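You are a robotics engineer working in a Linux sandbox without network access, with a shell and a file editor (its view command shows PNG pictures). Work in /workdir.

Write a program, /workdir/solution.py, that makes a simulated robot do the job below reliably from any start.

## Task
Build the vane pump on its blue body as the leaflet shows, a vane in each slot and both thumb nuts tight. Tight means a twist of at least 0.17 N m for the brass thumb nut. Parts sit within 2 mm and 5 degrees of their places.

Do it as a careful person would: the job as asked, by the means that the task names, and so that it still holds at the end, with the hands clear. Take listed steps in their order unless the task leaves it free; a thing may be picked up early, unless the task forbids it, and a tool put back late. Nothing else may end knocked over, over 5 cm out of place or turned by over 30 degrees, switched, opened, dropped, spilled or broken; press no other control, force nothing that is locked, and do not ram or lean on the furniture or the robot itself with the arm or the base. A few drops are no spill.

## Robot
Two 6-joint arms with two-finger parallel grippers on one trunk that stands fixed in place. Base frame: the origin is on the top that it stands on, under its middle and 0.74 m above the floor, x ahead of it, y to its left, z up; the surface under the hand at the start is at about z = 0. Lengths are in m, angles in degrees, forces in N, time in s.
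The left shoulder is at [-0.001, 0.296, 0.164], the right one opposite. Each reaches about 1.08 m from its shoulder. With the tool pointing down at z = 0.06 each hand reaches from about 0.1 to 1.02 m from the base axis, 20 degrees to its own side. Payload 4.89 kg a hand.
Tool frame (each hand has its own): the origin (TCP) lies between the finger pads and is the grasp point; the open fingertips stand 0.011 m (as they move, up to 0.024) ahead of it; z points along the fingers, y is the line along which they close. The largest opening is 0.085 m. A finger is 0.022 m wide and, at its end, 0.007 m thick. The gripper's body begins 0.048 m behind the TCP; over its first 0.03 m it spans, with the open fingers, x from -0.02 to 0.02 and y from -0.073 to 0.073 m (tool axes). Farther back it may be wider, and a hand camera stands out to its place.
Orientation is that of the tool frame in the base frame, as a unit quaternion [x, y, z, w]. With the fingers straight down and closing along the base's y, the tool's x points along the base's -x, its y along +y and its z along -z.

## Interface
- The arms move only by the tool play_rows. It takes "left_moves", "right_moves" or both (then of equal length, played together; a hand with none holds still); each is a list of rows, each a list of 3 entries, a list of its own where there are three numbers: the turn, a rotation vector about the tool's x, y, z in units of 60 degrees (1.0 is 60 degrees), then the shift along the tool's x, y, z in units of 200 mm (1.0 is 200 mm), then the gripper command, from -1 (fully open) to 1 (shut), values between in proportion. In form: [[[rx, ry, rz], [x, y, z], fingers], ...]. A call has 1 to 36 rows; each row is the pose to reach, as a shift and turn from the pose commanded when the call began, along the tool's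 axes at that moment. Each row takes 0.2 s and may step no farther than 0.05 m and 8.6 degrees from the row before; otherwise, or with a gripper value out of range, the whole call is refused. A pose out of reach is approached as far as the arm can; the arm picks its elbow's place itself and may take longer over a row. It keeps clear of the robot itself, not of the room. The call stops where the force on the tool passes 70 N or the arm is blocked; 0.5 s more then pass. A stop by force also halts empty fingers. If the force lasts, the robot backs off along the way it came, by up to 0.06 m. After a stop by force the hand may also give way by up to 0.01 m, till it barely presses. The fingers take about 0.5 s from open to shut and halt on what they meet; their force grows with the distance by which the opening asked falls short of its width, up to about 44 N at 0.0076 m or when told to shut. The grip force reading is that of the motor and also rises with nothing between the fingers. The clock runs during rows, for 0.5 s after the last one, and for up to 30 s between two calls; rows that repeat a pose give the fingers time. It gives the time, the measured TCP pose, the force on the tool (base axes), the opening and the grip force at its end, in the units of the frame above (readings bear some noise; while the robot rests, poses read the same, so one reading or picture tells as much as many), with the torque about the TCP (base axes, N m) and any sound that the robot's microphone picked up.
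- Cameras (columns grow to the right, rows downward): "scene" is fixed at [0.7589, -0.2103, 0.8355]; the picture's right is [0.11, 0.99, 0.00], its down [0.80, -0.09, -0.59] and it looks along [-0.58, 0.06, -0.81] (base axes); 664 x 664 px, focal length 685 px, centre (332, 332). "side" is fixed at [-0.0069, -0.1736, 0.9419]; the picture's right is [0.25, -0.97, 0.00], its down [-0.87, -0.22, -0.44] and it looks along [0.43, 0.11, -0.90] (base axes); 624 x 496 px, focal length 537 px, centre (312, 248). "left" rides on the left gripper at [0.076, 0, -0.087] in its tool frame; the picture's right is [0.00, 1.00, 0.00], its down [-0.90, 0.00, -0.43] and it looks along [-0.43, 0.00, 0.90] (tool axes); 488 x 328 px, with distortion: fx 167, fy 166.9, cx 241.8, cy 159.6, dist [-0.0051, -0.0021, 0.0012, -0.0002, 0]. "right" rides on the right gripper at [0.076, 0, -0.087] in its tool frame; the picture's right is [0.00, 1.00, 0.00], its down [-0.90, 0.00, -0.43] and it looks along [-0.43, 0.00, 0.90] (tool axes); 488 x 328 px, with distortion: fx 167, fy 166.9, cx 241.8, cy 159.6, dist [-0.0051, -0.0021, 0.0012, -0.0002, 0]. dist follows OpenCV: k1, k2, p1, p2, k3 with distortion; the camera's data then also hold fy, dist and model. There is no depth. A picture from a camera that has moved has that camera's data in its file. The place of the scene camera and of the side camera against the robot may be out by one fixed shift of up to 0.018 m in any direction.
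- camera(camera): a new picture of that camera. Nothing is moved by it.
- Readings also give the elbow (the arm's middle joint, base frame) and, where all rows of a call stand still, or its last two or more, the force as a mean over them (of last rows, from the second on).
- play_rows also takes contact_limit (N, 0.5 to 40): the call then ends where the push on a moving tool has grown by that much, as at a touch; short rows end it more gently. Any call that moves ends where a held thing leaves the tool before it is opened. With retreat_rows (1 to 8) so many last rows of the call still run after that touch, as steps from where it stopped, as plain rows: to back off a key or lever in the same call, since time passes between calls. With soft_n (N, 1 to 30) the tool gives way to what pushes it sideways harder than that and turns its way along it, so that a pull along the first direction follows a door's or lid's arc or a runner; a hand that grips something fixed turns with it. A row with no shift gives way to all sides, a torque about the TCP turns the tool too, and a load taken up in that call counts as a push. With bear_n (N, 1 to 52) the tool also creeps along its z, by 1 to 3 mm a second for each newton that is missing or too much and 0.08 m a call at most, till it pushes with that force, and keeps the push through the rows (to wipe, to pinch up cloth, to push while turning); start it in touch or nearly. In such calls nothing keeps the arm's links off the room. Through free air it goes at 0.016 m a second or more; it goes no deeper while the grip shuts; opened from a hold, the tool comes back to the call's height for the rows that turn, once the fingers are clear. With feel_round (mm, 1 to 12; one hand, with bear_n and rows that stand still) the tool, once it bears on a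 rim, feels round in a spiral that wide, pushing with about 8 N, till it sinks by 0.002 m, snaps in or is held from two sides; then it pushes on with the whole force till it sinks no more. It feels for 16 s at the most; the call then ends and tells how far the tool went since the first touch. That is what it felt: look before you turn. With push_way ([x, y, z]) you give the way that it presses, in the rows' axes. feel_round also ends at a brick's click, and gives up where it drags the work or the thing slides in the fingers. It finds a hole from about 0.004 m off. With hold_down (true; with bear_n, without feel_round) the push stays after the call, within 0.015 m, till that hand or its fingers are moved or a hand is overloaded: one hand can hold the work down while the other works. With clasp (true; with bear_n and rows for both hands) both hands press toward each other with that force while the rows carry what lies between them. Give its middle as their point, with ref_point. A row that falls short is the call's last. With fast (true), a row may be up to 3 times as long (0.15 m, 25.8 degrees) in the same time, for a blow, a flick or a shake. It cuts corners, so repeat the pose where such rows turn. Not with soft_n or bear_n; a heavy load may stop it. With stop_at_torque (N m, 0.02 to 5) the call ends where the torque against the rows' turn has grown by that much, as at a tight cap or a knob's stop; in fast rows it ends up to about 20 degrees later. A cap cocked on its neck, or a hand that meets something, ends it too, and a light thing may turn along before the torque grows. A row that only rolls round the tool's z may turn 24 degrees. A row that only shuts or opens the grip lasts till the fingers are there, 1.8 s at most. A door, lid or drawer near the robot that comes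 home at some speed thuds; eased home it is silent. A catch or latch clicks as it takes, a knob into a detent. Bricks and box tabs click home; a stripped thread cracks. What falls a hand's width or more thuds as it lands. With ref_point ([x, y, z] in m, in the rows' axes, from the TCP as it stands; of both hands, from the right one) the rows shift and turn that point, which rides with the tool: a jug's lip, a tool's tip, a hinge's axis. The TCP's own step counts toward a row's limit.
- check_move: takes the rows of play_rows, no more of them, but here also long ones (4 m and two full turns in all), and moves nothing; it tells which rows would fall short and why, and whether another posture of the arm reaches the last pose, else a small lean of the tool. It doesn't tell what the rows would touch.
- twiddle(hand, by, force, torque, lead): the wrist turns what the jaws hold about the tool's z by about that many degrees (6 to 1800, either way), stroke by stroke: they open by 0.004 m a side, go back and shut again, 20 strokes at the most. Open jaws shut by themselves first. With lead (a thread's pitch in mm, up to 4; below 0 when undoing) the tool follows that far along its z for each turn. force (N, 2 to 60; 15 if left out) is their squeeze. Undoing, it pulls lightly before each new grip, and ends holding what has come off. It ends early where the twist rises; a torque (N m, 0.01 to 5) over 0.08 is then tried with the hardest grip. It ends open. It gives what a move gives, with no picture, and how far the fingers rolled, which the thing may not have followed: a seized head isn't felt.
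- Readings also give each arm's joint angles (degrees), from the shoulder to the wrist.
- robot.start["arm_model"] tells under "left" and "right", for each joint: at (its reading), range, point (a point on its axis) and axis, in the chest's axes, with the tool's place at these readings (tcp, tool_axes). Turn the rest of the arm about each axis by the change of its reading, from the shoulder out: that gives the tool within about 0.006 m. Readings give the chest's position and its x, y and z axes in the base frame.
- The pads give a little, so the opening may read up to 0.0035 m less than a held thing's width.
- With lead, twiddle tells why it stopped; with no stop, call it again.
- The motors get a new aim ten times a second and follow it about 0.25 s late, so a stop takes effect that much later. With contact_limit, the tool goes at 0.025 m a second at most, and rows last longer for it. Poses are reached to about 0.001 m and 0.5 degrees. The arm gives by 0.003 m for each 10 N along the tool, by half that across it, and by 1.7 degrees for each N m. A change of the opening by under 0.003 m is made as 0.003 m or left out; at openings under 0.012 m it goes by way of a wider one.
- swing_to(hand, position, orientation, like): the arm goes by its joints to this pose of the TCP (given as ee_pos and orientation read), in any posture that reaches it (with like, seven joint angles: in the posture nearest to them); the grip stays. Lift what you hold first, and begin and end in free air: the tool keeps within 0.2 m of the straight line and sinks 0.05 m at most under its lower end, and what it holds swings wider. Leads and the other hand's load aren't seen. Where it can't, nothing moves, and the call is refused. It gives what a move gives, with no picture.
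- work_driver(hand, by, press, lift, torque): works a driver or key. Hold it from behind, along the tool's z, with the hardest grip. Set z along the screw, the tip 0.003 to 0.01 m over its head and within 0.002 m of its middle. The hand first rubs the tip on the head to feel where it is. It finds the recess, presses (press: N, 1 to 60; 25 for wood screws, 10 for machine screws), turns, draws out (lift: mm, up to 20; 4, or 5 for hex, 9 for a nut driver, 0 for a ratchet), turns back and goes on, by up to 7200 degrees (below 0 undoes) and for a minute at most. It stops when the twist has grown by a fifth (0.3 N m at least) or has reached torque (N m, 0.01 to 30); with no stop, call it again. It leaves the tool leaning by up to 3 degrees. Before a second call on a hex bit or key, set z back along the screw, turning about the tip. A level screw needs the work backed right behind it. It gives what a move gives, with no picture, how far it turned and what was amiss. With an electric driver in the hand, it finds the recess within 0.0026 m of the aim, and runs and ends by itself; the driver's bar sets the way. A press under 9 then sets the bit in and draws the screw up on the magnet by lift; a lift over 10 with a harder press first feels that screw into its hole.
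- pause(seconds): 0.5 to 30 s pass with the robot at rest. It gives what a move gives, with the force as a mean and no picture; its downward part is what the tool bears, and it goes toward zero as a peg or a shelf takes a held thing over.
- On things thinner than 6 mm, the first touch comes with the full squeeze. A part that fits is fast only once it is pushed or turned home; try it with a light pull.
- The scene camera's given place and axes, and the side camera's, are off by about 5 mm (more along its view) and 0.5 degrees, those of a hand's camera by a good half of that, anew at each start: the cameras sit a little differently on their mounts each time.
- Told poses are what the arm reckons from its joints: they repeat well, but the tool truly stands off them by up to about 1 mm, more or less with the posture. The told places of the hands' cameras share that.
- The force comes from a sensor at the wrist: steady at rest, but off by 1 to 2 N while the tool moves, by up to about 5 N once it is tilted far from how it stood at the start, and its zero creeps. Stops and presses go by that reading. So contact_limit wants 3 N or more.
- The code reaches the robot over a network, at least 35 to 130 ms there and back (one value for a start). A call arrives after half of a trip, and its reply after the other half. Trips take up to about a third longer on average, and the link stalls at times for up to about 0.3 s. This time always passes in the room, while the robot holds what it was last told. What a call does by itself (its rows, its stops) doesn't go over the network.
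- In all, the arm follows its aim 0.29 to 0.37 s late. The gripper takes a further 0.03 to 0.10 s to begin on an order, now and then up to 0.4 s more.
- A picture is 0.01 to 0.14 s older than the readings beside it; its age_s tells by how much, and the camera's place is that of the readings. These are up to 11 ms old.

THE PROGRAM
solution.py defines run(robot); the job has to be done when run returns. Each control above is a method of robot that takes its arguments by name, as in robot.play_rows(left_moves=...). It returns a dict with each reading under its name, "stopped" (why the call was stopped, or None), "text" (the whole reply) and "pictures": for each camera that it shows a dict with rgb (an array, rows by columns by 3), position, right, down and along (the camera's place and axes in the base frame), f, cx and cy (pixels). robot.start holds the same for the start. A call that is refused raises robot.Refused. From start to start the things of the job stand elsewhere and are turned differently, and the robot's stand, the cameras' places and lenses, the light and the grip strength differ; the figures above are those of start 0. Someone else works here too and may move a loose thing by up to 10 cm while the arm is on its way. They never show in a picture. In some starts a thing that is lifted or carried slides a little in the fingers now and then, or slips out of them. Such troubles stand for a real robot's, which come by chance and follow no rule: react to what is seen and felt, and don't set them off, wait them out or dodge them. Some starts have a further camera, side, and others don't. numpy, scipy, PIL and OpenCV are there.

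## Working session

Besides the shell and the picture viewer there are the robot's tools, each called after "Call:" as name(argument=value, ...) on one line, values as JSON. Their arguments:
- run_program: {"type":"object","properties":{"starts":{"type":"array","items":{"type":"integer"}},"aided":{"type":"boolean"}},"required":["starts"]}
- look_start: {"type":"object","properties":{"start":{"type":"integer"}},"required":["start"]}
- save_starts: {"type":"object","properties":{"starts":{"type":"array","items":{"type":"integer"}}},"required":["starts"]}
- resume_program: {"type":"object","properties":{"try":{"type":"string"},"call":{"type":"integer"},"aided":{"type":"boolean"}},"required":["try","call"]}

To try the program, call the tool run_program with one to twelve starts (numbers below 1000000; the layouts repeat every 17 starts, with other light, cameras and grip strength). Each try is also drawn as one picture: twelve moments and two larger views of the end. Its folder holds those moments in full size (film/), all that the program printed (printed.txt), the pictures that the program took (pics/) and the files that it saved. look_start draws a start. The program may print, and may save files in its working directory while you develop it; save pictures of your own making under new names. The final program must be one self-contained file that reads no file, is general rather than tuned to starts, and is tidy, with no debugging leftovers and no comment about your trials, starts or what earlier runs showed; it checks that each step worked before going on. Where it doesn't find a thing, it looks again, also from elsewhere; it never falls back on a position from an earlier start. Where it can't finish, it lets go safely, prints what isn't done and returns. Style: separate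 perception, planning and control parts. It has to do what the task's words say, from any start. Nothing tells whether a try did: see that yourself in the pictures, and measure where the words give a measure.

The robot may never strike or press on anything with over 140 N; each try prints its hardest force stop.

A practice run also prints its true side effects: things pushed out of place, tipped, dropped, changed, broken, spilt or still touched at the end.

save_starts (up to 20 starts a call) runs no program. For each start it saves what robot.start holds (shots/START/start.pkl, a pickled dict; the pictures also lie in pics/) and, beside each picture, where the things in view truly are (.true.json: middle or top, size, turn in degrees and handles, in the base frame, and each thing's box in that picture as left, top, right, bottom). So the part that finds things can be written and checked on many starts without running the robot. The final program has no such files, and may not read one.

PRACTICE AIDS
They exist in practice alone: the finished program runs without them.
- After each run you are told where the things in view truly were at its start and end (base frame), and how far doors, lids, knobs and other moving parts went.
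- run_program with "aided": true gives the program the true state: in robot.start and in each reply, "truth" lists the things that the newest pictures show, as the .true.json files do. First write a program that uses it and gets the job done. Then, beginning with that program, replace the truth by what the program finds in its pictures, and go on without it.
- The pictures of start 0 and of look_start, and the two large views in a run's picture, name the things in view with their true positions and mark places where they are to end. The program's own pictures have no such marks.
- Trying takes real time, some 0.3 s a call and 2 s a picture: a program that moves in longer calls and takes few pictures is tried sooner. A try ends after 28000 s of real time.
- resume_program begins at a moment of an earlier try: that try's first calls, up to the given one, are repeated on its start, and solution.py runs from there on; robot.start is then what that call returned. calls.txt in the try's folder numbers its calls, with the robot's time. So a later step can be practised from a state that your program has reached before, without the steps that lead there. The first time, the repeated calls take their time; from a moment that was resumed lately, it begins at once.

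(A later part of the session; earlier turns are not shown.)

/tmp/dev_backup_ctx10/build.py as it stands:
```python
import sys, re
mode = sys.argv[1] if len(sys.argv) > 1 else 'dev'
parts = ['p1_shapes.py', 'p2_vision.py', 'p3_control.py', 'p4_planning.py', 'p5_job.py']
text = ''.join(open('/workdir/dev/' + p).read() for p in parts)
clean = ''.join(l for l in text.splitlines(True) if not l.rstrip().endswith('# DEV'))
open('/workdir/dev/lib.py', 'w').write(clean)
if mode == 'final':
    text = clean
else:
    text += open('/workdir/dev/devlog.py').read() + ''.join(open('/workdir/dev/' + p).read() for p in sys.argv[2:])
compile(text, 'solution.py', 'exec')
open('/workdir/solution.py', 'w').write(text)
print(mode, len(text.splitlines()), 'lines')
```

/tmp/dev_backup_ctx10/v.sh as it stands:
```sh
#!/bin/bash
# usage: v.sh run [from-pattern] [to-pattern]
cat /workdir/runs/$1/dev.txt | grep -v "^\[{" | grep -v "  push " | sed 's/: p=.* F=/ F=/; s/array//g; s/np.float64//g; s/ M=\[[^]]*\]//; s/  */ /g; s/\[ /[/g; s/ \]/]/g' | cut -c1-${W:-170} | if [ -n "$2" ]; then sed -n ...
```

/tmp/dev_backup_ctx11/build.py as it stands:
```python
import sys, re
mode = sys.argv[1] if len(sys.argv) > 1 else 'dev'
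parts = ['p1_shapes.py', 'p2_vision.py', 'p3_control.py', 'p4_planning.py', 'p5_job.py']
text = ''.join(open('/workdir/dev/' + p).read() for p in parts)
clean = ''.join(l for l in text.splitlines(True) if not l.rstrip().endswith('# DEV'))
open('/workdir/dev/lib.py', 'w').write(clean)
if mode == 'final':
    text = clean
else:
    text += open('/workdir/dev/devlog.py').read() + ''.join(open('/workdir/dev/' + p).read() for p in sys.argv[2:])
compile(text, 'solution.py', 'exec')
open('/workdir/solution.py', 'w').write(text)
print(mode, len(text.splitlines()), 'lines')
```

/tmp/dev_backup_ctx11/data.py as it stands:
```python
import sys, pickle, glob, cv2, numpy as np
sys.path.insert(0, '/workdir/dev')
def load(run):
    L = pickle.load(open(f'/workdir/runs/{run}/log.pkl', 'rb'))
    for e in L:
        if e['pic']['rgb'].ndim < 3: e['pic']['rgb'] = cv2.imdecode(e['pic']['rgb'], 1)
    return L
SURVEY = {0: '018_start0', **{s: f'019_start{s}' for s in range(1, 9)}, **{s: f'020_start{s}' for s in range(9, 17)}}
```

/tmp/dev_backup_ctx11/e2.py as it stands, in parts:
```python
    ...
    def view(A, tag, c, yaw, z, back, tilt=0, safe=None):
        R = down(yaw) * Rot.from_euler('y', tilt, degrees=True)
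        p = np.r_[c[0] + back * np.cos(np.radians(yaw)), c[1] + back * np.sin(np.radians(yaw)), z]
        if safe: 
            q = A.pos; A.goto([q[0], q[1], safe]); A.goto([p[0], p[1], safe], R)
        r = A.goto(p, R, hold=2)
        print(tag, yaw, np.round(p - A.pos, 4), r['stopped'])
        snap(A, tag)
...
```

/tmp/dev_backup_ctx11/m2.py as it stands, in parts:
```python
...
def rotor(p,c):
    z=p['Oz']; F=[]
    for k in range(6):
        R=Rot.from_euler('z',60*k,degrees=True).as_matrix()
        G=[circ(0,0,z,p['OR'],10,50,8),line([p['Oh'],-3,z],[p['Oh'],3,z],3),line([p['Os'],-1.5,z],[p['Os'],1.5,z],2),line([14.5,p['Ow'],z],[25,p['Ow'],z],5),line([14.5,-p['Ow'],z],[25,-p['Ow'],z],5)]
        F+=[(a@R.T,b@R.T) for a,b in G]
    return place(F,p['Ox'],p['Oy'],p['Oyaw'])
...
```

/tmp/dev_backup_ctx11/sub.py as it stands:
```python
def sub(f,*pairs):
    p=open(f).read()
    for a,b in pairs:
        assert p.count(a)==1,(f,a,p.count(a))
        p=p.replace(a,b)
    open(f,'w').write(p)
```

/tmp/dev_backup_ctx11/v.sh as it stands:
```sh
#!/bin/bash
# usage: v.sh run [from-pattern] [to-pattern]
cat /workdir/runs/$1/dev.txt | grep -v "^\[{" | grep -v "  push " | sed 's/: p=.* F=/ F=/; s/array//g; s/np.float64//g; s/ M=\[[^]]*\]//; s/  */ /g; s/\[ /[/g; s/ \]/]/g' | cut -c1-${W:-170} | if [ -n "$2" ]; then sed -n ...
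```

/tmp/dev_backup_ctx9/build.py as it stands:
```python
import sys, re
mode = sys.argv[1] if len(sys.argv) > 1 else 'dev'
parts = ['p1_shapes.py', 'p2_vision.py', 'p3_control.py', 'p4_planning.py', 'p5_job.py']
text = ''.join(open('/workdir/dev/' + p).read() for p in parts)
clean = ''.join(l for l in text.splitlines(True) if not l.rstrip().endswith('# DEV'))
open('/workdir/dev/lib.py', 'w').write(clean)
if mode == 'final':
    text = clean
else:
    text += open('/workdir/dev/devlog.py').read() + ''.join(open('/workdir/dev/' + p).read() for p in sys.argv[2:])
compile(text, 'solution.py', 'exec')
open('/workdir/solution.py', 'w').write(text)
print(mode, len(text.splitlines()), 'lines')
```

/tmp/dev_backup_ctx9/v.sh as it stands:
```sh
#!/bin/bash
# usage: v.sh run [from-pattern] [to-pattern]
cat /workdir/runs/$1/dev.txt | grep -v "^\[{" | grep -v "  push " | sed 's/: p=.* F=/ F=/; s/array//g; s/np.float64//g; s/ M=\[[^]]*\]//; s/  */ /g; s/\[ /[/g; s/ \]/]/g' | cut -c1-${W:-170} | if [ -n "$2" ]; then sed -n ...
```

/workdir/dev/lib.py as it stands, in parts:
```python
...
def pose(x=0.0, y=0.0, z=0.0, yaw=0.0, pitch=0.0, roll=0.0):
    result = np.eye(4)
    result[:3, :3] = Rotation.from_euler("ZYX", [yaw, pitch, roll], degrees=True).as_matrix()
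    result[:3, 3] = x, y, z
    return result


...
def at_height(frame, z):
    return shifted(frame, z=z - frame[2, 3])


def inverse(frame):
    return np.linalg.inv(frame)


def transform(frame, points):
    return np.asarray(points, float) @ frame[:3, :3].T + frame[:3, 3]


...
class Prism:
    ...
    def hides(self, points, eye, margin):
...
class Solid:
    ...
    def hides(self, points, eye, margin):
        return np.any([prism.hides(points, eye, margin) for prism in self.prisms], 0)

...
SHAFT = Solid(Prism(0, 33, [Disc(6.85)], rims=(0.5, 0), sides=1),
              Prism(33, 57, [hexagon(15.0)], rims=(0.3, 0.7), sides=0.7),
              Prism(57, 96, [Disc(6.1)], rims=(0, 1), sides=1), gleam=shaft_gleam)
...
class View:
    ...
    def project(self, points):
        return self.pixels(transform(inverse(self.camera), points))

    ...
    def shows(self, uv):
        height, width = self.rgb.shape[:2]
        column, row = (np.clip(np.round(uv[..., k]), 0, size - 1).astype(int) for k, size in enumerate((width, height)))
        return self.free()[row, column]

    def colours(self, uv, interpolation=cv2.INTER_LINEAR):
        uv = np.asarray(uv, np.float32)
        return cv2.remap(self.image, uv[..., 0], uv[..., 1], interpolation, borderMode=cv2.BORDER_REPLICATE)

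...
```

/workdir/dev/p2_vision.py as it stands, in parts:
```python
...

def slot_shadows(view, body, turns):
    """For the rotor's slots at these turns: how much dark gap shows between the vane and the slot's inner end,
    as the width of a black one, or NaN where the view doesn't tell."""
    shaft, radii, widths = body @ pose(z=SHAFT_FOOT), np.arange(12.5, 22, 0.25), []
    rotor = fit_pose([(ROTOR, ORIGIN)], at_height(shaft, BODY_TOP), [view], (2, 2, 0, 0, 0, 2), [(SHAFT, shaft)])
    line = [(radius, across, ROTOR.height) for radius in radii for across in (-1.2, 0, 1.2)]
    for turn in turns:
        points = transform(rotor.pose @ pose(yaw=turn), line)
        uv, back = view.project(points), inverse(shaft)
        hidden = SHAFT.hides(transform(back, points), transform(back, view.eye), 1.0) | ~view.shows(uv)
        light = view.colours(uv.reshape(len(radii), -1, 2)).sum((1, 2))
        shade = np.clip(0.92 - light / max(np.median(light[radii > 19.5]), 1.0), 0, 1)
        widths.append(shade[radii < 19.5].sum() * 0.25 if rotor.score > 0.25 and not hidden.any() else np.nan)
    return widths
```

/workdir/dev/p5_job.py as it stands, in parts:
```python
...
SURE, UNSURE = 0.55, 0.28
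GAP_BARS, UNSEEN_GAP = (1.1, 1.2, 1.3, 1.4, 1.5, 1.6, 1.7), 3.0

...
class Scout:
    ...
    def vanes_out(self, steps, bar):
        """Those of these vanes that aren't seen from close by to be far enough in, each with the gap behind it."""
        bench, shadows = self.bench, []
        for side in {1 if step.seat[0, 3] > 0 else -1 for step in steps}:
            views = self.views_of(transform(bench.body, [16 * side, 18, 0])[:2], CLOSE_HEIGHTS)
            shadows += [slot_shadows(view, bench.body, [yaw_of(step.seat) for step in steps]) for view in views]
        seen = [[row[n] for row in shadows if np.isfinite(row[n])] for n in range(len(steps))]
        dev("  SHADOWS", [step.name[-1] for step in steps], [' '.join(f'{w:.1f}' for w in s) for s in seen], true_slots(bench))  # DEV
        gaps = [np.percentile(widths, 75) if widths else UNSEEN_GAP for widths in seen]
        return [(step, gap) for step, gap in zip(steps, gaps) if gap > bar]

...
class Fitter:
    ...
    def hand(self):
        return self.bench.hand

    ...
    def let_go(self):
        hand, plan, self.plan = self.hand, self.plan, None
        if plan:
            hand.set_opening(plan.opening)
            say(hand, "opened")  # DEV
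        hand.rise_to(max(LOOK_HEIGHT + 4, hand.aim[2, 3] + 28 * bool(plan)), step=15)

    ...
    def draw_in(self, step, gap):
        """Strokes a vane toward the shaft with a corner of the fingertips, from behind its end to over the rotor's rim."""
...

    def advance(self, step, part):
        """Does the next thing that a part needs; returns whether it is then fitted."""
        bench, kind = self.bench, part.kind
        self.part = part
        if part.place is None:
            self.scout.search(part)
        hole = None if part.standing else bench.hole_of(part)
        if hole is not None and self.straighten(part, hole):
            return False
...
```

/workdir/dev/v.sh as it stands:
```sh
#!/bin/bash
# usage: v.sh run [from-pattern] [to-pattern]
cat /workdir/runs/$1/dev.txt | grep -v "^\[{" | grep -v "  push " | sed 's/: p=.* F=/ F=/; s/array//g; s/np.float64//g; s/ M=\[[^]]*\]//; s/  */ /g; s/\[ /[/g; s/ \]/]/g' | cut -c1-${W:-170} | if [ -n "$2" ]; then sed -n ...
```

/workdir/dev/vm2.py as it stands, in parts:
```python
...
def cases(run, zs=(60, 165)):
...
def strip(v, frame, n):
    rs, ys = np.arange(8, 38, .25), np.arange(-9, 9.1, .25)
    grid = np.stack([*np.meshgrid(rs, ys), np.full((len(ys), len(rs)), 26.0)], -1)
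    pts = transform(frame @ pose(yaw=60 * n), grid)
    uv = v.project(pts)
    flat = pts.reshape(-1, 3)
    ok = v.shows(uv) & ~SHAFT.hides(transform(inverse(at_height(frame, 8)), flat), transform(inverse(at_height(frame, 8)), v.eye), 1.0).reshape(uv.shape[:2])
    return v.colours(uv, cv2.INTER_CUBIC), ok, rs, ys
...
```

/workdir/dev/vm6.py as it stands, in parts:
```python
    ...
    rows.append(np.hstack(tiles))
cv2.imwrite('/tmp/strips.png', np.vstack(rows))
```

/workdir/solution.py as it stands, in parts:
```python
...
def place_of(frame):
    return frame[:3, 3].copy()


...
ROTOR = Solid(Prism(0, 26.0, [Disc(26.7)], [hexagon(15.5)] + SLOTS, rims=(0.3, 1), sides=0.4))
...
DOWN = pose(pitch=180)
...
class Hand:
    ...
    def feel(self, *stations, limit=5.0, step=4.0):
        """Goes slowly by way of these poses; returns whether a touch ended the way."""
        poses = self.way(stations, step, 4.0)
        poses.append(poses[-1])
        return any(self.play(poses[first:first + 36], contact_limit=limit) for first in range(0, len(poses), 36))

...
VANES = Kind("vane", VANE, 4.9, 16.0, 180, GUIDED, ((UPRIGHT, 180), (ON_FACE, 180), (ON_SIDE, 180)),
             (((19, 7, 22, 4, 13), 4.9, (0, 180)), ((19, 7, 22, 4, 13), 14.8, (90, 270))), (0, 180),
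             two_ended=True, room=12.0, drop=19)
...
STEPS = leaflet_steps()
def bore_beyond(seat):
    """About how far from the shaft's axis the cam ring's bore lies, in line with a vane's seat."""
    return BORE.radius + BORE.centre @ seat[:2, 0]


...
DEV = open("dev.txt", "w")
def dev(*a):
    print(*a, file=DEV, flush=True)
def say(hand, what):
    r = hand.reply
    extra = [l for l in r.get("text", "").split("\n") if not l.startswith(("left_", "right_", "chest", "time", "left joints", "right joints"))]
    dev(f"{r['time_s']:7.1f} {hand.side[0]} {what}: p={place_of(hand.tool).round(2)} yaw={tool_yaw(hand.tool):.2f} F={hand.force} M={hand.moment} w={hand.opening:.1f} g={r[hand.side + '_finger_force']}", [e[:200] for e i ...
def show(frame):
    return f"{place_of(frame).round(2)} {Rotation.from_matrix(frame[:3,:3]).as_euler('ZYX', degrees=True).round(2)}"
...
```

Call:
run_program(starts=[1,4,7,10,13,16], aided=true)

```text
start 1: the program ran to its end; ended at 1605 s after 795 calls; force stops 1, the hardest at 70 N; side effects: none; picture: runs/059_start1/film.png
truly, at the start (base frame, m): pump dowel middle [0.357, -0.162, 0.029], turned 174.0 degrees; pump dowel middle [0.348, -0.257, 0.029], turned 174.0 degrees; hex drive shaft middle [0.353, -0.209, 0.053], turned -96.0 degrees; slotted rotor middle [0.181, 0.24, 0.013], turned 112.0 degrees; carbon vane middle [0.272, -0.153, 0.018], turned -96.0 degrees; carbon vane middle [0.267, -0.2, 0.018], turned -96.0 degrees; carbon vane middle [0.262, -0.248, 0.018], turned -96.0 degrees; carbon vane middle [0.31, -0.157, 0.018], turned -96.0 degrees; carbon vane middle [0.305, -0.204, 0.018], turned -96.0 degrees; carbon vane middle [0.3, -0.252, 0.018], turned -96.0 degrees; black cam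 ring middle [0.28, 0.082, 0.013], turned -87.0 degrees; pump cover middle [0.413, 0.153, 0.013], turned -105.0 degrees; brass thumb nut middle [0.243, -0.322, 0.011], turned -144.0 degrees; brass thumb nut middle [0.464, -0.133, 0.011], turned 158.0 degrees; vane pump leaflet middle [0.607, -0.061, 0.133], turned -88.0 degrees; bright steel gear middle [0.35, -0.44, 0.006], turned -91.0 degrees
truly, at the end (base frame, m): pump dowel middle [0.333, -0.029, 0.05], turned 150.0 degrees; pump dowel middle [0.253, -0.071, 0.05], turned 150.0 degrees; hex drive shaft middle [0.29, -0.045, 0.056], turned -90.0 degrees; slotted rotor middle [0.29, -0.046, 0.053], turned 90.0 degrees; carbon vane middle [0.306, -0.036, 0.053], turned -150.0 degrees; carbon vane middle [0.29, -0.026, 0.053], turned -90.0 degrees; carbon vane middle [0.273, -0.035, 0.053], turned 150.0 degrees; carbon vane middle [0.29, -0.065, 0.053], turned -90.0 degrees; carbon vane middle [0.272, -0.055, 0.053], turned -150.0 degrees; carbon vane middle [0.307, -0.055, 0.053], turned 150.0 degrees; black cam ring middle [0.293, -0.045, 0.053], turned -90.0 degrees; pump cover middle [0.293, -0.045, 0.079], turned -90.0 degrees; brass thumb nut middle [0.306, -0.088, 0.086], turned -150.0 degrees; brass thumb nut middle [0.274, -0.002, 0.086], turned 90.0 degrees; vane holder middle [0.313, -0.205, 0.007], turned -96.0 degrees; vane pump leaflet middle [0.607, -0.061, 0.133], turned -88.0 degrees
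vane 2: the part slipped from the fingers.
The pump is built and both thumb nuts are tight.

start 4: the program ran to its end; ended at 1429 s after 714 calls; force stops 0; side effects: none; picture: runs/059_start4/film.png
truly, at the start (base frame, m): pump dowel middle [0.373, -0.087, 0.029], turned -174.0 degrees; pump dowel middle [0.383, -0.182, 0.029], turned -174.0 degrees; hex drive shaft middle [0.378, -0.134, 0.053], turned -84.0 degrees; slotted rotor middle [0.182, 0.321, 0.013], turned 159.0 degrees; carbon vane middle [0.288, -0.096, 0.018], turned -84.0 degrees; carbon vane middle [0.293, -0.144, 0.018], turned -84.0 degrees; carbon vane middle [0.298, -0.191, 0.018], turned -84.0 degrees; carbon vane middle [0.325, -0.092, 0.018], turned -84.0 degrees; carbon vane middle [0.331, -0.14, 0.018], turned -84.0 degrees; carbon vane middle [0.336, -0.187, 0.018], turned -84.0 degrees; black cam ring middle [0.126, 0.113, 0.013], turned -77.0 degrees; pump cover middle [0.352, 0.152, 0.013], turned -124.0 degrees; brass thumb nut middle [0.231, -0.175, 0.011], turned 26.0 degrees; brass thumb nut middle [0.447, -0.227, 0.011], turned 127.0 degrees; vane pump leaflet middle [0.579, 0.035, 0.133], turned -91.0 degrees; change gear leaflet middle [0.539, -0.635, 0.133], turned -90.0 degrees
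truly, at the end (base frame, m): pump dowel middle [0.283, 0.02, 0.05], turned -180.0 degrees; pump dowel middle [0.203, -0.021, 0.05], turned 176.0 degrees; hex drive shaft middle [0.24, 0.005, 0.056], turned -30.0 degrees; slotted rotor middle [0.24, 0.005, 0.053], turned 90.0 degrees; carbon vane middle [0.24, 0.024, 0.053], turned -90.0 degrees; carbon vane middle [0.223, 0.015, 0.053], turned 150.0 degrees; carbon vane middle [0.223, -0.005, 0.053], turned -150.0 degrees; carbon vane middle [0.24, -0.015, 0.053], turned -90.0 degrees; carbon vane middle [0.257, -0.005, 0.053], turned 150.0 degrees; carbon vane middle [0.258, 0.015, 0.053], turned -150.0 degrees; black cam ring middle [0.243, 0.005, 0.053], turned -90.0 degrees; pump cover middle [0.243, 0.005, 0.079], turned -90.0 degrees; brass thumb nut middle [0.256, -0.038, 0.086], turned 12.0 degrees; brass thumb nut middle [0.224, 0.048, 0.086], turned 176.0 degrees; vane holder middle [0.338, -0.139, 0.007], turned -84.0 degrees; vane pump leaflet middle [0.579, 0.035, 0.133], turned -91.0 degrees
vane 1: the stroke toward the shaft was held up.
The pump is built and both thumb nuts are tight.

start 7: the program ran to its end; ended at 1631 s after 785 calls; force stops 0; side effects: none; picture: runs/059_start7/film.png
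truly, at the start (base frame, m): pump dowel middle [0.353, -0.096, 0.029], turned 159.0 degrees; pump dowel middle [0.318, -0.185, 0.029], turned 159.0 degrees; hex drive shaft middle [0.335, -0.141, 0.053], turned -111.0 degrees; slotted rotor middle [0.187, 0.261, 0.013], turned -30.0 degrees; carbon vane middle [0.273, -0.064, 0.018], turned -111.0 degrees; carbon vane middle [0.255, -0.109, 0.018], turned -111.0 degrees; carbon vane middle [0.238, -0.154, 0.018], turned -111.0 degrees; carbon vane middle [0.308, -0.078, 0.018], turned -111.0 degrees; carbon vane middle [0.291, -0.123, 0.018], turned -111.0 degrees; carbon vane middle [0.273, -0.168, 0.018], turned -111.0 degrees; black cam ring middle [0.148, 0.051, 0.013], turned -179.0 degrees; pump cover middle [0.355, 0.273, 0.013], turned -94.0 degrees; brass thumb nut middle [0.382, 0.126, 0.011], turned -14.0 degrees; brass thumb nut middle [0.465, -0.028, 0.011], turned -91.0 degrees; vane pump leaflet middle [0.609, 0.064, 0.133], turned -89.0 degrees; bright steel gear middle [0.35, -0.34, 0.006], turned -91.0 degrees
truly, at the end (base frame, m): pump dowel middle [0.333, 0.071, 0.05], turned 180.0 degrees; pump dowel middle [0.253, 0.029, 0.05], turned -180.0 degrees; hex drive shaft middle [0.29, 0.055, 0.056], turned -90.0 degrees; slotted rotor middle [0.289, 0.055, 0.053], turned -30.0 degrees; carbon vane middle [0.29, 0.076, 0.053], turned -90.0 degrees; carbon vane middle [0.272, 0.065, 0.053], turned 150.0 degrees; carbon vane middle [0.272, 0.045, 0.053], turned -150.0 degrees; carbon vane middle [0.29, 0.036, 0.053], turned -90.0 degrees; carbon vane middle [0.306, 0.046, 0.053], turned 150.0 degrees; carbon vane middle [0.306, 0.065, 0.053], turned -150.0 degrees; black cam ring middle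 [0.293, 0.055, 0.053], turned -90.0 degrees; pump cover middle [0.293, 0.055, 0.079], turned -90.0 degrees; brass thumb nut middle [0.306, 0.012, 0.086], turned 3.0 degrees; brass thumb nut middle [0.274, 0.098, 0.086], turned -80.0 degrees; vane holder middle [0.298, -0.126, 0.007], turned -111.0 degrees; vane pump leaflet middle [0.609, 0.064, 0.133], turned -89.0 degrees
cam ring: the cam ring isn't between the fingers.
thumb nut 2: the part slipped from the fingers.
The pump is built and both thumb nuts are tight.

start 10: the program ran to its end; ended at 1563 s after 792 calls; force stops 0; side effects: none; picture: runs/059_start10/film.png
truly, at the start (base frame, m): pump dowel middle [0.214, -0.191, 0.029], turned -154.0 degrees; pump dowel middle [0.256, -0.278, 0.029], turned -154.0 degrees; hex drive shaft middle [0.235, -0.234, 0.053], turned -64.0 degrees; slotted rotor middle [0.377, -0.002, 0.013], turned -155.0 degrees; carbon vane middle [0.137, -0.228, 0.018], turned -64.0 degrees; carbon vane middle [0.158, -0.272, 0.018], turned -64.0 degrees; carbon vane middle [0.178, -0.315, 0.018], turned -64.0 degrees; carbon vane middle [0.171, -0.212, 0.018], turned -64.0 degrees; carbon vane middle [0.192, -0.255, 0.018], turned -64.0 degrees; carbon vane middle [0.213, -0.298, 0.018], turned -64.0 degrees; black cam ring middle [0.18, 0.117, 0.013], turned 64.0 degrees; pump cover middle [0.355, 0.245, 0.013], turned 94.0 degrees; brass thumb nut middle [0.388, -0.151, 0.011], turned -51.0 degrees; brass thumb nut middle [0.329, -0.116, 0.011], turned 126.0 degrees; red spacing collar middle [0.255, -0.845, 0.006], turned -50.0 degrees; change gear leaflet middle [0.539, -0.685, 0.133], turned -90.0 degrees
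truly, at the end (base frame, m): pump dowel middle [0.283, -0.03, 0.05], turned 150.0 degrees; pump dowel middle [0.203, -0.071, 0.05], turned -60.0 degrees; hex drive shaft middle [0.24, -0.045, 0.056], turned -30.0 degrees; slotted rotor middle [0.24, -0.045, 0.053], turned -90.0 degrees; carbon vane middle [0.24, -0.026, 0.053], turned -90.0 degrees; carbon vane middle [0.222, -0.035, 0.053], turned -30.0 degrees; carbon vane middle [0.223, -0.055, 0.053], turned 30.0 degrees; carbon vane middle [0.24, -0.065, 0.053], turned -90.0 degrees; carbon vane middle [0.257, -0.055, 0.053], turned -30.0 degrees; carbon vane middle [0.257, -0.036, 0.053], turned 30.0 degrees; black cam ring middle [0.243, -0.045, 0.053], turned -90.0 degrees; pump cover middle [0.243, -0.045, 0.079], turned -90.0 degrees; brass thumb nut middle [0.256, -0.088, 0.086], turned -117.0 degrees; brass thumb nut middle [0.224, -0.002, 0.086], turned 112.0 degrees; vane holder middle [0.199, -0.252, 0.007], turned -64.0 degrees; vane pump leaflet middle [0.563, 0.074, 0.133], turned -88.0 degrees
vane 6: the part slipped from the fingers.
The pump is built and both thumb nuts are tight.

start 13: the program ran to its end; ended at 1522 s after 778 calls; force stops 0; side effects: none; picture: runs/059_start13/film.png
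truly, at the start (base frame, m): pump dowel middle [0.444, -0.144, 0.029], turned 178.0 degrees; pump dowel middle [0.44, -0.24, 0.029], turned 178.0 degrees; hex drive shaft middle [0.442, -0.192, 0.053], turned -92.0 degrees; slotted rotor middle [0.396, 0.091, 0.013], turned 159.0 degrees; carbon vane middle [0.358, -0.14, 0.018], turned -92.0 degrees; carbon vane middle [0.356, -0.188, 0.018], turned -92.0 degrees; carbon vane middle [0.354, -0.236, 0.018], turned -92.0 degrees; carbon vane middle [0.396, -0.142, 0.018], turned -92.0 degrees; carbon vane middle [0.394, -0.19, 0.018], turned -92.0 degrees; carbon vane middle [0.392, -0.238, 0.018], turned -92.0 degrees; black cam ring middle [0.219, 0.064, 0.013], turned 7.0 degrees; pump cover middle [0.345, 0.212, 0.013], turned 88.0 degrees; brass thumb nut middle [0.195, -0.155, 0.011], turned -24.0 degrees; brass thumb nut middle [0.456, 0.006, 0.011], turned 34.0 degrees; vane pump leaflet middle [0.609, 0.01, 0.133], turned -83.0 degrees; vane holder middle [0.402, -0.19, 0.007], turned -92.0 degrees
truly, at the end (base frame, m): pump dowel middle [0.333, -0.029, 0.05], turned 150.0 degrees; pump dowel middle [0.253, -0.071, 0.05], turned 150.0 degrees; hex drive shaft middle [0.29, -0.045, 0.056], turned -30.0 degrees; slotted rotor middle [0.29, -0.045, 0.053], turned -150.0 degrees; carbon vane middle [0.29, -0.026, 0.053], turned -92.0 degrees; carbon vane middle [0.273, -0.035, 0.053], turned 150.0 degrees; carbon vane middle [0.273, -0.055, 0.053], turned -150.0 degrees; carbon vane middle [0.29, -0.065, 0.053], turned -90.0 degrees; carbon vane middle [0.307, -0.055, 0.053], turned 150.0 degrees; carbon vane middle [0.307, -0.036, 0.053], turned -150.0 degrees; black cam ring middle [0.293, -0.045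, 0.053], turned -90.0 degrees; pump cover middle [0.293, -0.045, 0.079], turned -90.0 degrees; brass thumb nut middle [0.274, -0.002, 0.086], turned -5.0 degrees; brass thumb nut middle [0.306, -0.088, 0.086], turned 49.0 degrees; vane holder middle [0.402, -0.19, 0.007], turned -92.0 degrees; vane pump leaflet middle [0.609, 0.01, 0.133], turned -83.0 degrees
vane 4: the part slipped from the fingers.
cover: the part slipped from the fingers.
The pump is built and both thumb nuts are tight.

start 16: the program ran to its end; ended at 1474 s after 712 calls; force stops 0; side effects: none; picture: runs/059_start16/film.png
truly, at the start (base frame, m): hex drive shaft middle [0.247, -0.141, 0.053], turned -112.0 degrees; slotted rotor middle [0.211, 0.142, 0.013], turned -134.0 degrees; black cam ring middle [0.266, 0.352, 0.013], turned 103.0 degrees; pump cover middle [0.4, 0.155, 0.013], turned -101.0 degrees; brass thumb nut middle [0.375, 0.012, 0.011], turned -134.0 degrees; brass thumb nut middle [0.401, -0.199, 0.011], turned 21.0 degrees; vane pump leaflet middle [0.597, 0.052, 0.133], turned -91.0 degrees; change gear leaflet middle [0.588, -0.585, 0.133], turned -90.0 degrees; bright steel gear middle [0.35, -0.34, 0.006], turned -91.0 degrees; brown fiber gear middle [0.35, -0.43, 0.006], turned -88.0 degrees
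truly, at the end (base frame, m): pump dowel middle [0.253, 0.029, 0.05], turned 180.0 degrees; hex drive shaft middle [0.29, 0.055, 0.056], turned -90.0 degrees; slotted rotor middle [0.29, 0.055, 0.053], turned -90.0 degrees; black cam ring middle [0.293, 0.055, 0.053], turned -90.0 degrees; pump cover middle [0.293, 0.055, 0.079], turned -90.0 degrees; brass thumb nut middle [0.306, 0.012, 0.086], turned -113.0 degrees; brass thumb nut middle [0.274, 0.098, 0.086], turned 72.0 degrees; vane holder middle [0.209, -0.125, 0.007], turned -112.0 degrees; vane pump leaflet middle [0.597, 0.052, 0.133], turned -91.0 degrees
The pump is built and both thumb nuts are tight.
```

```bash
cd /workdir/dev && cp final_v2.py ../solution.py; for s in 1 4 7 10 13 16; do echo "#### $s"; W=330 ./v.sh 059_start$s | grep -E "SHADOWS|stroked" | sed "s/ w=.*//; s/ SHADOWS \['1', '2', '3', '4'\]/S/; s/'//g; s/ r stroked vane/ r/; s/ l stroked vane/ l/; s/\[[-0-9. ]* 9[0-9]\.[0-9]*\] //" | cut -c1-170; done; grep -m1 "stops so far" ../runs/059_start1/dev.txt | cut -c1-420
```

```text
#### 1
S [1.7 2.3 1.7 2.4, 1.3 2.0 1.8 1.9, 2.6 3.0 2.7 0.5, 1.6 1.3] T r=[23.0, 22.0, 24.2, 22.0, 19.7, 20.6]
 1008.7 r 1 29.9 [-0. 8. 16.] [0.4 0.3 -0.9] F=[0.6 -0.3 -0.4]
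 1027.6 r 2 30.6 [30. -8. 16.] [-0.3 -0.2 0.2] F=[0.1 0. -0.5]
 1049.5 r 3 31.5 [-45. 8. -16.] [-0.8 0.1 0.] F=[-0.6 -0.1 -0.5]
 1069.5 r 4 29.9 [0. -8. -16.] [-0.2 -0.2 -0.2] F=[-1.2 0.3 0.5]
S [0.0 0.1 0.1 0.0, 0.3 0.1 0.4 0.8, 0.0 0.1 0.1 0.1, 0.3 0.4] T r=[19.0, 19.2, 18.9, 20.0, 20.2, 20.1]
#### 4
S [1.1 1.2, 1.2 1.0 1.2, 1.0 0.7 0.9 0.8, 2.2 0.5 1.3] T r=[22.0, 21.1, 20.6, 22.0, 20.1, 19.7]
 851.4 r 1 29.9 [-0. 8. 16.] [-0.3 -2.1 -0.6] F=[-0.3 -1.2 1.9]
 872.2 r 2 29.9 [30. -8. 16.] [0.2 0.3 1.3] F=[0.5 -1.1 -1.]
 893.5 r 4 29.9 [0. -8. -16.] [-0.1 0.4 0.6] F=[0.6 0.8 -0.4]
S [0.1 0.0, 0.0 0.1 0.0, 1.0 1.0 1.0 0.9, 0.0 0.0 0.0] T r=[19.0, 19.2, 21.1, 20.0, 20.2, 19.2]
#### 7
S [1.6 1.5 1.5 1.4, 1.2 1.4 1.4 1.4 1.7, 1.4 1.1 1.2 1.1, 1.0 1.0 1.0] T r=[22.0, 22.0, 21.5, 21.0, 18.9, 19.7]
 955.5 r 1 29.9 [-0. 8. 16.] [0.3 -0.4 0.5] F=[0.1 -0.5 -0.7]
 974.8 r 2 30.1 [30. -8. 16.] [-0.2 -0.4 0.6] F=[0.8 -0.2 -0.5]
 995.9 r 3 30.0 [-45. 8. -16.] [0.5 -0.1 0.7] F=[-0.2 0.2 -0.3]
S [0.0 0.3 0.1 0.0, 0.0 0.4 0.0 0.1 1.0, 0.1 0.1 0.4 0.3, 1.1 1.0 0.9] T r=[19.0, 19.2, 19.7, 21.0, 19.7, 19.7]
#### 10
S [1.3 1.6, 1.0 3.2 3.7 0.8, 2.9 2.3 2.8 0.0, 1.9 1.7 1.7] T r=[23.0, 25.6, 24.2, 22.0, 20.6, 19.7]
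 970.9 l 1 29.9 [-15. 8. 16.] [-0.2 -0.6 0.9] F=[0.2 -0.4 0.7]
 991.6 l 2 32.0 [30. -8. 16.] [-0.4 -0. 1.] F=[0.2 0.7 0.]
 1013.7 l 3 31.5 [-45. 8. -16.] [-0.6 0.2 0.3] F=[-0.1 -0.9 0.7]
 1033.6 l 4 29.9 [-15. -8. -16.] [-0.9 0.2 0.1] F=[-0.1 -0.4 -0.6]
S [0.0 0.0, 0.0 0.3 0.0 0.0, 0.0 0.0 0.1 0.0, 0.0 0.0 0.1] T r=[19.0, 19.2, 18.9, 20.0, 21.1, 19.2]
#### 13
S [2.3 2.6 1.6 2.5, 0.1 4.0 3.4 1.5 3.8, 2.1 2.9 2.3 0.8, 1.7 1.0] T r=[23.0, 24.2, 23.3, 22.0, 20.6, 20.6]
 862.8 r 1 29.9 [-0. 8. 16.] [-0.2 0.3 1.1] F=[1.6 -1. -0.3]
 882.3 r 2 32.5 [30. -8. 16.] [0.4 -0.1 1.1] F=[1. -0.8 -0.5]
 903.3 r 3 31.1 [-45. 8. -16.] [-0.1 0.5 1.] F=[0.9 -0.5 0.3]
 923.7 r 4 29.9 [0. -8. -16.] [0.4 0.8 0.5] F=[0.2 0.6 0.1]
S [0.0 0.0 0.0, 0.2 0.0 0.4 0.0 0.7, 0.0 0.0 0.0 0.1, 0.0 0.2] T r=[19.0, 19.2, 19.7, 20.0, 20.2, 19.2]
#### 16
S [1.3 1.2 1.3, 3.1 0.8 0.9, 1.7 1.9 1.7 1.5, 2.8 0.8 2.4] T r=[22.0, 24.7, 22.0, 23.0, 19.7, 19.7]
 874.7 r 1 29.9 [-0. 8. 16.] [-0.3 0.3 0.] F=[0.1 -0.3 0.]
 896.4 r 2 30.7 [30. -8. 16.] [-0.5 0.7 0.8] F=[0.3 0.2 -0.3]
 919.5 r 3 30.5 [-45. 8. -16.] [-0.2 -0.3 -0.4] F=[0. -0.6 0.6]
 941.3 r 4 29.9 [0. -8. -16.] [-0.6 -0.4 1.4] F=[0.2 0. 0.7]
S [0.0 0.1 0.0, 0.1 0.3 0.5, 0.2 0.0 0.1 0.3, 0.1 0.0 0.0] T r=[19.0, 19.7, 19.7, 19.0, 18.9, 18.9]
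 1004.9 r on top [-0.59126146  0.39565049 -1.95247126]: p=[281.96 -77.54  89.88] yaw=-2.36 F=[0.2 1.3 0.9] M=[ 0.05  0.05 -0.01] w=0.0 g=0.1 ['stops so far: 1, the hardest at 70 N', 'stopped in row 3 (right hand): the force on the tool passed its limit at 70 N (the readings are from after the stop); the commanded pose is now the measured one']
```

```bash
cd /workdir/dev && n=$(grep -n -m1 "stops so far" ../runs/059_start1/dev.txt | cut -d: -f1); sed -n "$((n-7)),$((n))p" ../runs/059_start1/dev.txt | sed 's/ p=.* F=/ F=/' | cut -c1-150; for s in 1 4 7 10 13 16; do grep "on top" ../runs/059_start$s/dev.txt | sed 's/.*on top \[//; s/\]: p=.* F=/ /; s/ M=.*//' | awk '{printf "%.1f/%s ", $3, $NF}'; echo; done
```

```text
  SHADOWS ['1', '2', '3', '4'] ['1.7 2.3 1.7 2.4', '1.3 2.0 1.8 1.9', '2.6 3.0 2.7 0.5', '1.6 1.3'] T r=[23.0, 22.0, 24.2, 22.0, 19.7, 20.6]
  998.3 r       push 1 miss [ 0.11 -0.    8.85]: F=[ 0.5  0.  -0.8] M=[0.03 0.08 0.01] w=0.0 g=22.1 
  999.4 r       push 2 miss [ 0.11 -0.2   7.85]: F=[ 0.2  0.3 -0.2] M=[-0.02  0.03  0.01] w=0.0 g=21.9 
 1000.5 r       push 3 miss [ 0.31 -0.1   7.05]: F=[ 0.3  0.1 -0.3] M=[0.01 0.04 0.01] w=0.0 g=22.2 
 1001.6 r       push 4 miss [-0.79  0.8   4.95]: F=[ 0.6  0.3 -0.3] M=[-0.02  0.09  0.02] w=0.0 g=21.8 
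 1002.7 r       push 5 miss [ 0.21 -0.    3.85]: F=[ 0.5  0.5 -0.3] M=[-0.06  0.06  0.01] w=0.0 g=22.2 
 1003.8 r       push 6 miss [0.31 0.2  2.85]: F=[0.5 1.  3.3] M=[0.   0.08 0.01] w=0.0 g=22.2 
 1004.9 r on top [-0.59126146  0.39565049 -1.95247126]: F=[0.2 1.3 0.9] M=[ 0.05  0.05 -0.01] w=0.0 g=0.1 ['stops so far: 1, the hardest at 70 N', 'st
-2.0/0.9] -1.2/0.6] -1.2/1.4] -1.7/1.6] 
-1.1/0.5] -0.9/-0.5] -1.0/0.8] 
-0.7/-0.1] -0.5/0.1] -0.8/0.4] 
-1.3/1.3] -1.1/0.8] -1.5/1.8] -1.5/0.2] 
-1.2/0.7] -0.4/0.7] -0.5/1.2] -1.2/0.9] 
-1.4/0.8] -0.8/0.5] -1.0/1.8] -0.6/1.6] 
```

```bash
cd /workdir/dev && cat > vm7.py <<'EOF'
import sys, numpy as np, cv2
from lib import *
from vm2 import cases, strip
out = []
for run in sys.argv[1:]:
    for k, v, fit, n, r in cases(run, (40, 105)):
        radii = np.arange(12.5, 22, 0.25)
        pts = transform(fit.pose @ pose(yaw=60 * n), [(q, a, 26) for q in radii for a in (-1.2, 0, 1.2)])
        uv, back = v.project(pts), inverse(at_height(fit.pose, 8))
        if (SHAFT.hides(transform(back, pts), transform(back, v.eye), 1.0) | ~v.shows(uv)).any(): continue
        light = v.colours(uv.reshape(len(radii), -1, 2)).sum((1, 2))
        rel = light / np.median(light[radii > 19.5])
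        dark = np.clip(.92 - rel, 0, 1)[radii < 19.5].sum() / 4
        bright = np.clip(rel - 1.12, 0, 1)[(radii < 19.5) & (radii > 13.4)].sum() / 4
        out.append((r, dark, bright, strip(v, fit.pose, n)[0], transform(inverse(fit.pose @ pose(yaw=60 * n)), v.eye)))
R, D, B = (np.array([o[i] for o in out]) for i in range(3))
for name, F in (('dark', D), ('both', D + B)):
    print(name)
    for a, b in ((17, 19.6), (19.6, 20.4), (20.4, 21.4), (21.4, 22.4), (22.4, 23.4), (23.4, 30)):
        s = (R >= a) & (R < b)
        if s.any(): print('  ', a, b, s.sum(), np.percentile(F[s], [0, 10, 50, 90, 100]).round(2))
odd = sorted([o for o in out if o[0] > 21.4], key=lambda o: o[1] / (o[0] - 20))[:14] + sorted([o for o in out if o[0] < 20.4], key=lambda o: -o[1] - o[2])[:7]
tiles = []
for r, d, b, im, e in odd:
    im = cv2.resize((255 * (np.clip(im, 0, 255) / 255) ** .7).astype(np.uint8)[..., ::-1].copy(), (170, 100))
    cv2.putText(im, f"{r:.0f} e{e[0]:.0f},{e[1]:.0f} d{d:.1f} b{b:.1f}", (2, 10), 0, .38, (0, 255, 255), 1); tiles.append(im)
cv2.imwrite('/tmp/strips.png', np.vstack([np.hstack(tiles[i:i + 7]) for i in (0, 7, 14)]))
EOF
python vm7.py 059_start{1,4,7,10,13,16} 058_start129
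```

```text
dark
   17 19.6 59 [0.   0.   0.03 0.35 0.98]
   19.6 20.4 55 [0.   0.03 0.2  0.46 0.67]
   20.4 21.4 17 [0.72 0.85 0.98 1.11 1.23]
   21.4 22.4 34 [0.46 1.15 1.39 1.88 2.01]
   22.4 23.4 18 [0.85 1.2  2.27 2.67 2.88]
   23.4 30 20 [0.   0.46 2.67 3.67 3.95]
both
   17 19.6 59 [0.   0.   0.03 0.35 0.98]
   19.6 20.4 55 [0.   0.03 0.2  0.46 0.67]
   20.4 21.4 17 [0.72 0.85 0.98 1.11 1.23]
   21.4 22.4 34 [0.46 1.15 1.39 1.88 2.01]
   22.4 23.4 18 [0.86 1.2  2.27 2.67 2.88]
   23.4 30 20 [0.5  1.05 2.77 3.67 3.95]
```

View /tmp/strips.png

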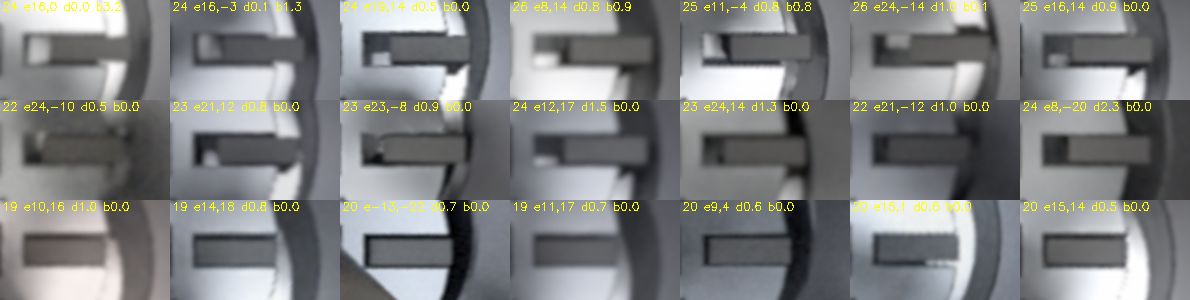

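```bash
cd /workdir/dev && python - <<'EOF'
s = open('vm7.py').read()
s = s.replace(""".sum((1, 2))
        rel = light / np.median(light[radii > 19.5])
        dark = np.clip(.92 - rel, 0, 1)[radii < 19.5].sum() / 4
        bright = np.clip(rel - 1.12, 0, 1)[(radii < 19.5) & (radii > 13.4)].sum() / 4""", """.sum(2)
        rel = light / np.median(light[radii > 19.5])
        dark = np.clip(.92 - rel, 0, 1).mean(1)[radii < 19.5].sum() / 4
        bright = np.clip(2 * (rel - 1.08), 0, 1).mean(1)[(radii < 19.5) & (radii > 13.2)].sum() / 4""")
open('vm7.py', 'w').write(s)
EOF
python vm7.py 059_start{1,4,7,10,13,16} 058_start129 057_start129 | tail -7
```

```text
both
   17 19.6 93 [0.   0.01 0.06 0.66 0.94]
   19.6 20.4 72 [0.01 0.03 0.22 0.56 1.16]
   20.4 21.4 30 [0.21 0.4  0.98 1.39 1.79]
   21.4 22.4 36 [0.97 1.17 1.43 1.94 2.03]
   22.4 23.4 20 [1.   1.61 2.3  2.64 2.88]
   23.4 30 20 [1.55 2.09 2.87 3.73 3.95]
```

```bash
cd /workdir/dev && python - <<'EOF'
from sub import sub
sub('p2_vision.py',
 ('''def slot_shadows(view, body, turns):
    """For the rotor's slots at these turns: how much dark gap shows between the vane and the slot's inner end,
    as the width of a black one, or NaN where the view doesn't tell."""''',
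  '''def slot_gaps(view, body, turns):
    """For the rotor's slots at these turns: how wide a gap shows between the vane and the slot's inner end, or NaN
    where the view doesn't tell. A gap is darker than the vane, or lighter where the camera sees down to its floor."""'''),
 ('''        light = view.colours(uv.reshape(len(radii), -1, 2)).sum((1, 2))
        shade = np.clip(0.92 - light / max(np.median(light[radii > 19.5]), 1.0), 0, 1)
        widths.append(shade[radii < 19.5].sum() * 0.25 if rotor.score > 0.25 and not hidden.any() else np.nan)
''', '''        light = view.colours(uv.reshape(len(radii), -1, 2)).sum(2)
        light /= max(np.median(light[radii > 19.5]), 1.0)
        unlike = np.clip(0.92 - light, 0, 1).mean(1) + np.clip(2 * (light - 1.08), 0, 1).mean(1) * (radii > 13.2)
        widths.append(unlike[radii < 19.5].sum() * 0.25 if rotor.score > 0.25 and not hidden.any() else np.nan)
'''))
sub('p5_job.py',
 ("(1.1, 1.2, 1.3, 1.4, 1.5, 1.6, 1.7), 3.0", "(0.9, 1.0, 1.1, 1.2, 1.3, 1.4), 3.0"),
 ("bench, shadows = self.bench, []", "bench, rows = self.bench, []"),
 ("shadows += [slot_shadows(view", "rows += [slot_gaps(view"),
 ("for row in shadows if", "for row in rows if"))
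EOF
python build.py final && cp ../solution.py final_v3.py && grep -n "dev(\|say(\|truth\|DEV\|_Spy\|open(" final_v3.py; awk 'length > 124' final_v3.py | wc -l; python -m pyflakes final_v3.py 2>&1 | head; diff final_v2.py final_v3.py | grep '^>' | cut -c3-
```

```text
final 2205 lines
0
python3.13: No module named pyflakes
def slot_gaps(view, body, turns):
    """For the rotor's slots at these turns: how wide a gap shows between the vane and the slot's inner end, or NaN
    where the view doesn't tell. A gap is darker than the vane, or lighter where the camera sees down to its floor."""
    shaft, radii, widths = body @ pose(z=SHAFT_FOOT), np.arange(12.5, 22, 0.25), []
    rotor = fit_pose([(ROTOR, ORIGIN)], at_height(shaft, BODY_TOP), [view], (2, 2, 0, 0, 0, 2), [(SHAFT, shaft)])
    line = [(radius, across, ROTOR.height) for radius in radii for across in (-1.2, 0, 1.2)]
    for turn in turns:
        points = transform(rotor.pose @ pose(yaw=turn), line)
        uv, back = view.project(points), inverse(shaft)
        hidden = SHAFT.hides(transform(back, points), transform(back, view.eye), 1.0) | ~view.shows(uv)
        light = view.colours(uv.reshape(len(radii), -1, 2)).sum(2)
        light /= max(np.median(light[radii > 19.5]), 1.0)
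        unlike = np.clip(0.92 - light, 0, 1).mean(1) + np.clip(2 * (light - 1.08), 0, 1).mean(1) * (radii > 13.2)
        widths.append(unlike[radii < 19.5].sum() * 0.25 if rotor.score > 0.25 and not hidden.any() else np.nan)
    return widths


CLOSE_HEIGHTS = (45.0, 70.0, 100.0, LOOK_HEIGHT)
def strokes(hand, spots, obstacles):
    """Sets of the tool's poses with one corner of the shut fingertips on each of these spots, the easiest first.

    The hand leans back from its way, so that the fingertips ride up over an edge and don't hook on it.
    """
    obstacles = [(solid, place) for solid, place in obstacles if solid not in (RING, ROTOR, VANE)]
    for yaw, pitch, roll in itertools.product(range(0, 360, 15), (-8, 8), (-16, 16, -10, 10)):
        if turn[:3, 2] @ (spots[-1] - spots[0]) > 0.12 * apart(spots[-1], spots[0]) and all(map(hand.may_reach, tools)):
            gap = min(clearance(shifted(tool, z=-1), 0, obstacles) for tool in tools)
                options.append((awkwardness(hand, tools[0]) + max(0.0, 5 - gap), tools))
    return cheapest_first(options)
GAP_BARS, UNSEEN_GAP = (0.9, 1.0, 1.1, 1.2, 1.3, 1.4), 3.0
    def views_of(self, spot, heights=(LOOK_HEIGHT, SURVEY_HEIGHT)):
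        """Pictures round a spot, from the first hand that gets more than one."""
                views = self.look_round(spot, heights, bench.things())
        return views

    def vanes_out(self, steps, bar):
        """Those of these vanes that aren't seen from close by to be far enough in, each with the gap behind it."""
        bench, rows = self.bench, []
        for side in {1 if step.seat[0, 3] > 0 else -1 for step in steps}:
            views = self.views_of(transform(bench.body, [16 * side, 18, 0])[:2], CLOSE_HEIGHTS)
            rows += [slot_gaps(view, bench.body, [yaw_of(step.seat) for step in steps]) for view in views]
        seen = [[row[n] for row in rows if np.isfinite(row[n])] for n in range(len(steps))]
        gaps = [np.percentile(widths, 75) if widths else UNSEEN_GAP for widths in seen]
        return [(step, gap) for step, gap in zip(steps, gaps) if gap > bar]

    def take_stock(self, spot):
        """Looks round a spot, gives up the poses that no longer hold and finds the lost parts there."""
        bench, views = self.bench, self.views_of(spot)
                close = self.look_round(middle, CLOSE_HEIGHTS, others + [(kind.solid, fit.pose)])
        """Whether the hand has twice tried in vain from about this pose."""
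        things = bench.things(part)
        plan = self.first_possible(under_top, lambda hand: straightenings(hand, kind, under_top, upright, things))
    def draw_in(self, step, gap):
        """Strokes a vane toward the shaft with a corner of the fingertips, from behind its end to over the rotor's rim."""
        radii = min(bore_beyond(step.seat) - 1.5, ROTOR.radius + 2 + gap), ROTOR.radius - 0.7, ROTOR.radius - 2.2
            for first, rim, last in strokes(hand, transform(bench.body, line), bench.things())[:40]:
                if not self.has_failed(hand, first) and hand.reaches(at_height(first, TRAVEL_HEIGHT), first, last):
                    self.misses.append((hand, first))
                    height = self.touch_down(first)
                    stopped = hand.feel(at_height(rim, height), at_height(last, height + 3.5), limit=12, step=1.2)
                    if stopped:
                        raise Trouble("the stroke toward the shaft was held up")
                    return
        raise Trouble("it can't be reached to draw it in")
        """A vane with room for it may slide outward as it drops into its slot. Those that stand out are drawn back."""
        roomy = [step for step in STEPS if step.kind is VANES and bore_beyond(step.seat) > ROTOR.radius + 3]
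        out = self.scout.vanes_out(roomy, GAP_BARS[0])
        for bar in GAP_BARS[1:]:
            for step, gap in out:
                try:
                    self.draw_in(step, gap)
                except Trouble as trouble:
                    print(f"{step.name}: {trouble}.")
                self.let_go()
            out = out and self.scout.vanes_out(roomy, bar)
        for step, _ in out:
            print(f"{step.name}: it isn't seen to be all the way in its slot.")
```

```bash
cd /workdir/dev && python - <<'EOF'
p = open('p5_job.py').read()
i, j = p.index('                    stopped = hand.feel(at_height(rim, height)'), p.index('    def advance')
p = p[:i] + '''                    hand.feel(at_height(rim, height), at_height(last, height + 3.5), limit=12, step=1.2)
                    say(hand, f"stroked {step.name} {radii[0]:.1f} {show(first @ DOWN)} {(place_of(hand.tool) - place_of(last)).round(1)}")  # DEV
                    self.let_go()
                    return

    def bed_vanes(self):
        """A vane with room for it may slide outward as it drops into its slot. Those that stand out are drawn back."""
        roomy = [step for step in STEPS if step.kind is VANES and bore_beyond(step.seat) > ROTOR.radius + 3]
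        for bar in GAP_BARS:
            try:
                out = self.scout.vanes_out(roomy, bar)
                if not out:
                    return
                for step, gap in out:
                    self.draw_in(step, gap)
            except Trouble as trouble:
                print(f"Drawing the vanes in: {trouble}.")
                self.let_go()
        print("Not every vane was seen to be all the way in its slot.")

''' + p[j:]
open('p5_job.py', 'w').write(p)
EOF
python build.py final && cp ../solution.py final_v3.py && grep -c "dev(\|say(\|truth\|DEV\|_Spy\|open(" final_v3.py; awk 'length > 124' final_v3.py | wc -l; sed -n '/def draw_in/,/def advance/p' final_v3.py; cat > unused.py <<'EOF'
import ast, sys, re, builtins
src = open(sys.argv[1]).read(); tree = ast.parse(src)
names = set()
for n in ast.walk(tree):
    if isinstance(n, (ast.FunctionDef, ast.ClassDef)): names.add(n.name)
for n in tree.body:
    if isinstance(n, ast.Assign):
        for t in ast.walk(n.targets[0]):
            if isinstance(t, ast.Name): names.add(t.id)
print('unused:', [n for n in names if len(re.findall(r'\b' + n + r'\b', src)) < 2])
EOF
python unused.py final_v3.py
```

```text
final 2203 lines
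0
0
    def draw_in(self, step, gap):
        """Strokes a vane toward the shaft with a corner of the fingertips, from behind its end to over the rotor's rim."""
        bench = self.bench
        radii = min(bore_beyond(step.seat) - 1.5, ROTOR.radius + 2 + gap), ROTOR.radius - 0.7, ROTOR.radius - 2.2
        line = [[*radius * step.seat[:2, 0], RING_TOP] for radius in radii]
        for hand in bench.ready_hands():
            bench.use(hand)
            for first, rim, last in strokes(hand, transform(bench.body, line), bench.things())[:40]:
                if not self.has_failed(hand, first) and hand.reaches(at_height(first, TRAVEL_HEIGHT), first, last):
                    self.misses.append((hand, first))
                    height = self.touch_down(first)
                    hand.feel(at_height(rim, height), at_height(last, height + 3.5), limit=12, step=1.2)
                    self.let_go()
                    return

    def bed_vanes(self):
        """A vane with room for it may slide outward as it drops into its slot. Those that stand out are drawn back."""
        roomy = [step for step in STEPS if step.kind is VANES and bore_beyond(step.seat) > ROTOR.radius + 3]
        for bar in GAP_BARS:
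            try:
                out = self.scout.vanes_out(roomy, bar)
                if not out:
                    return
                for step, gap in out:
                    self.draw_in(step, gap)
            except Trouble as trouble:
                print(f"Drawing the vanes in: {trouble}.")
                self.let_go()
        print("Not every vane was seen to be all the way in its slot.")

    def advance(self, step, part):
unused: []
```

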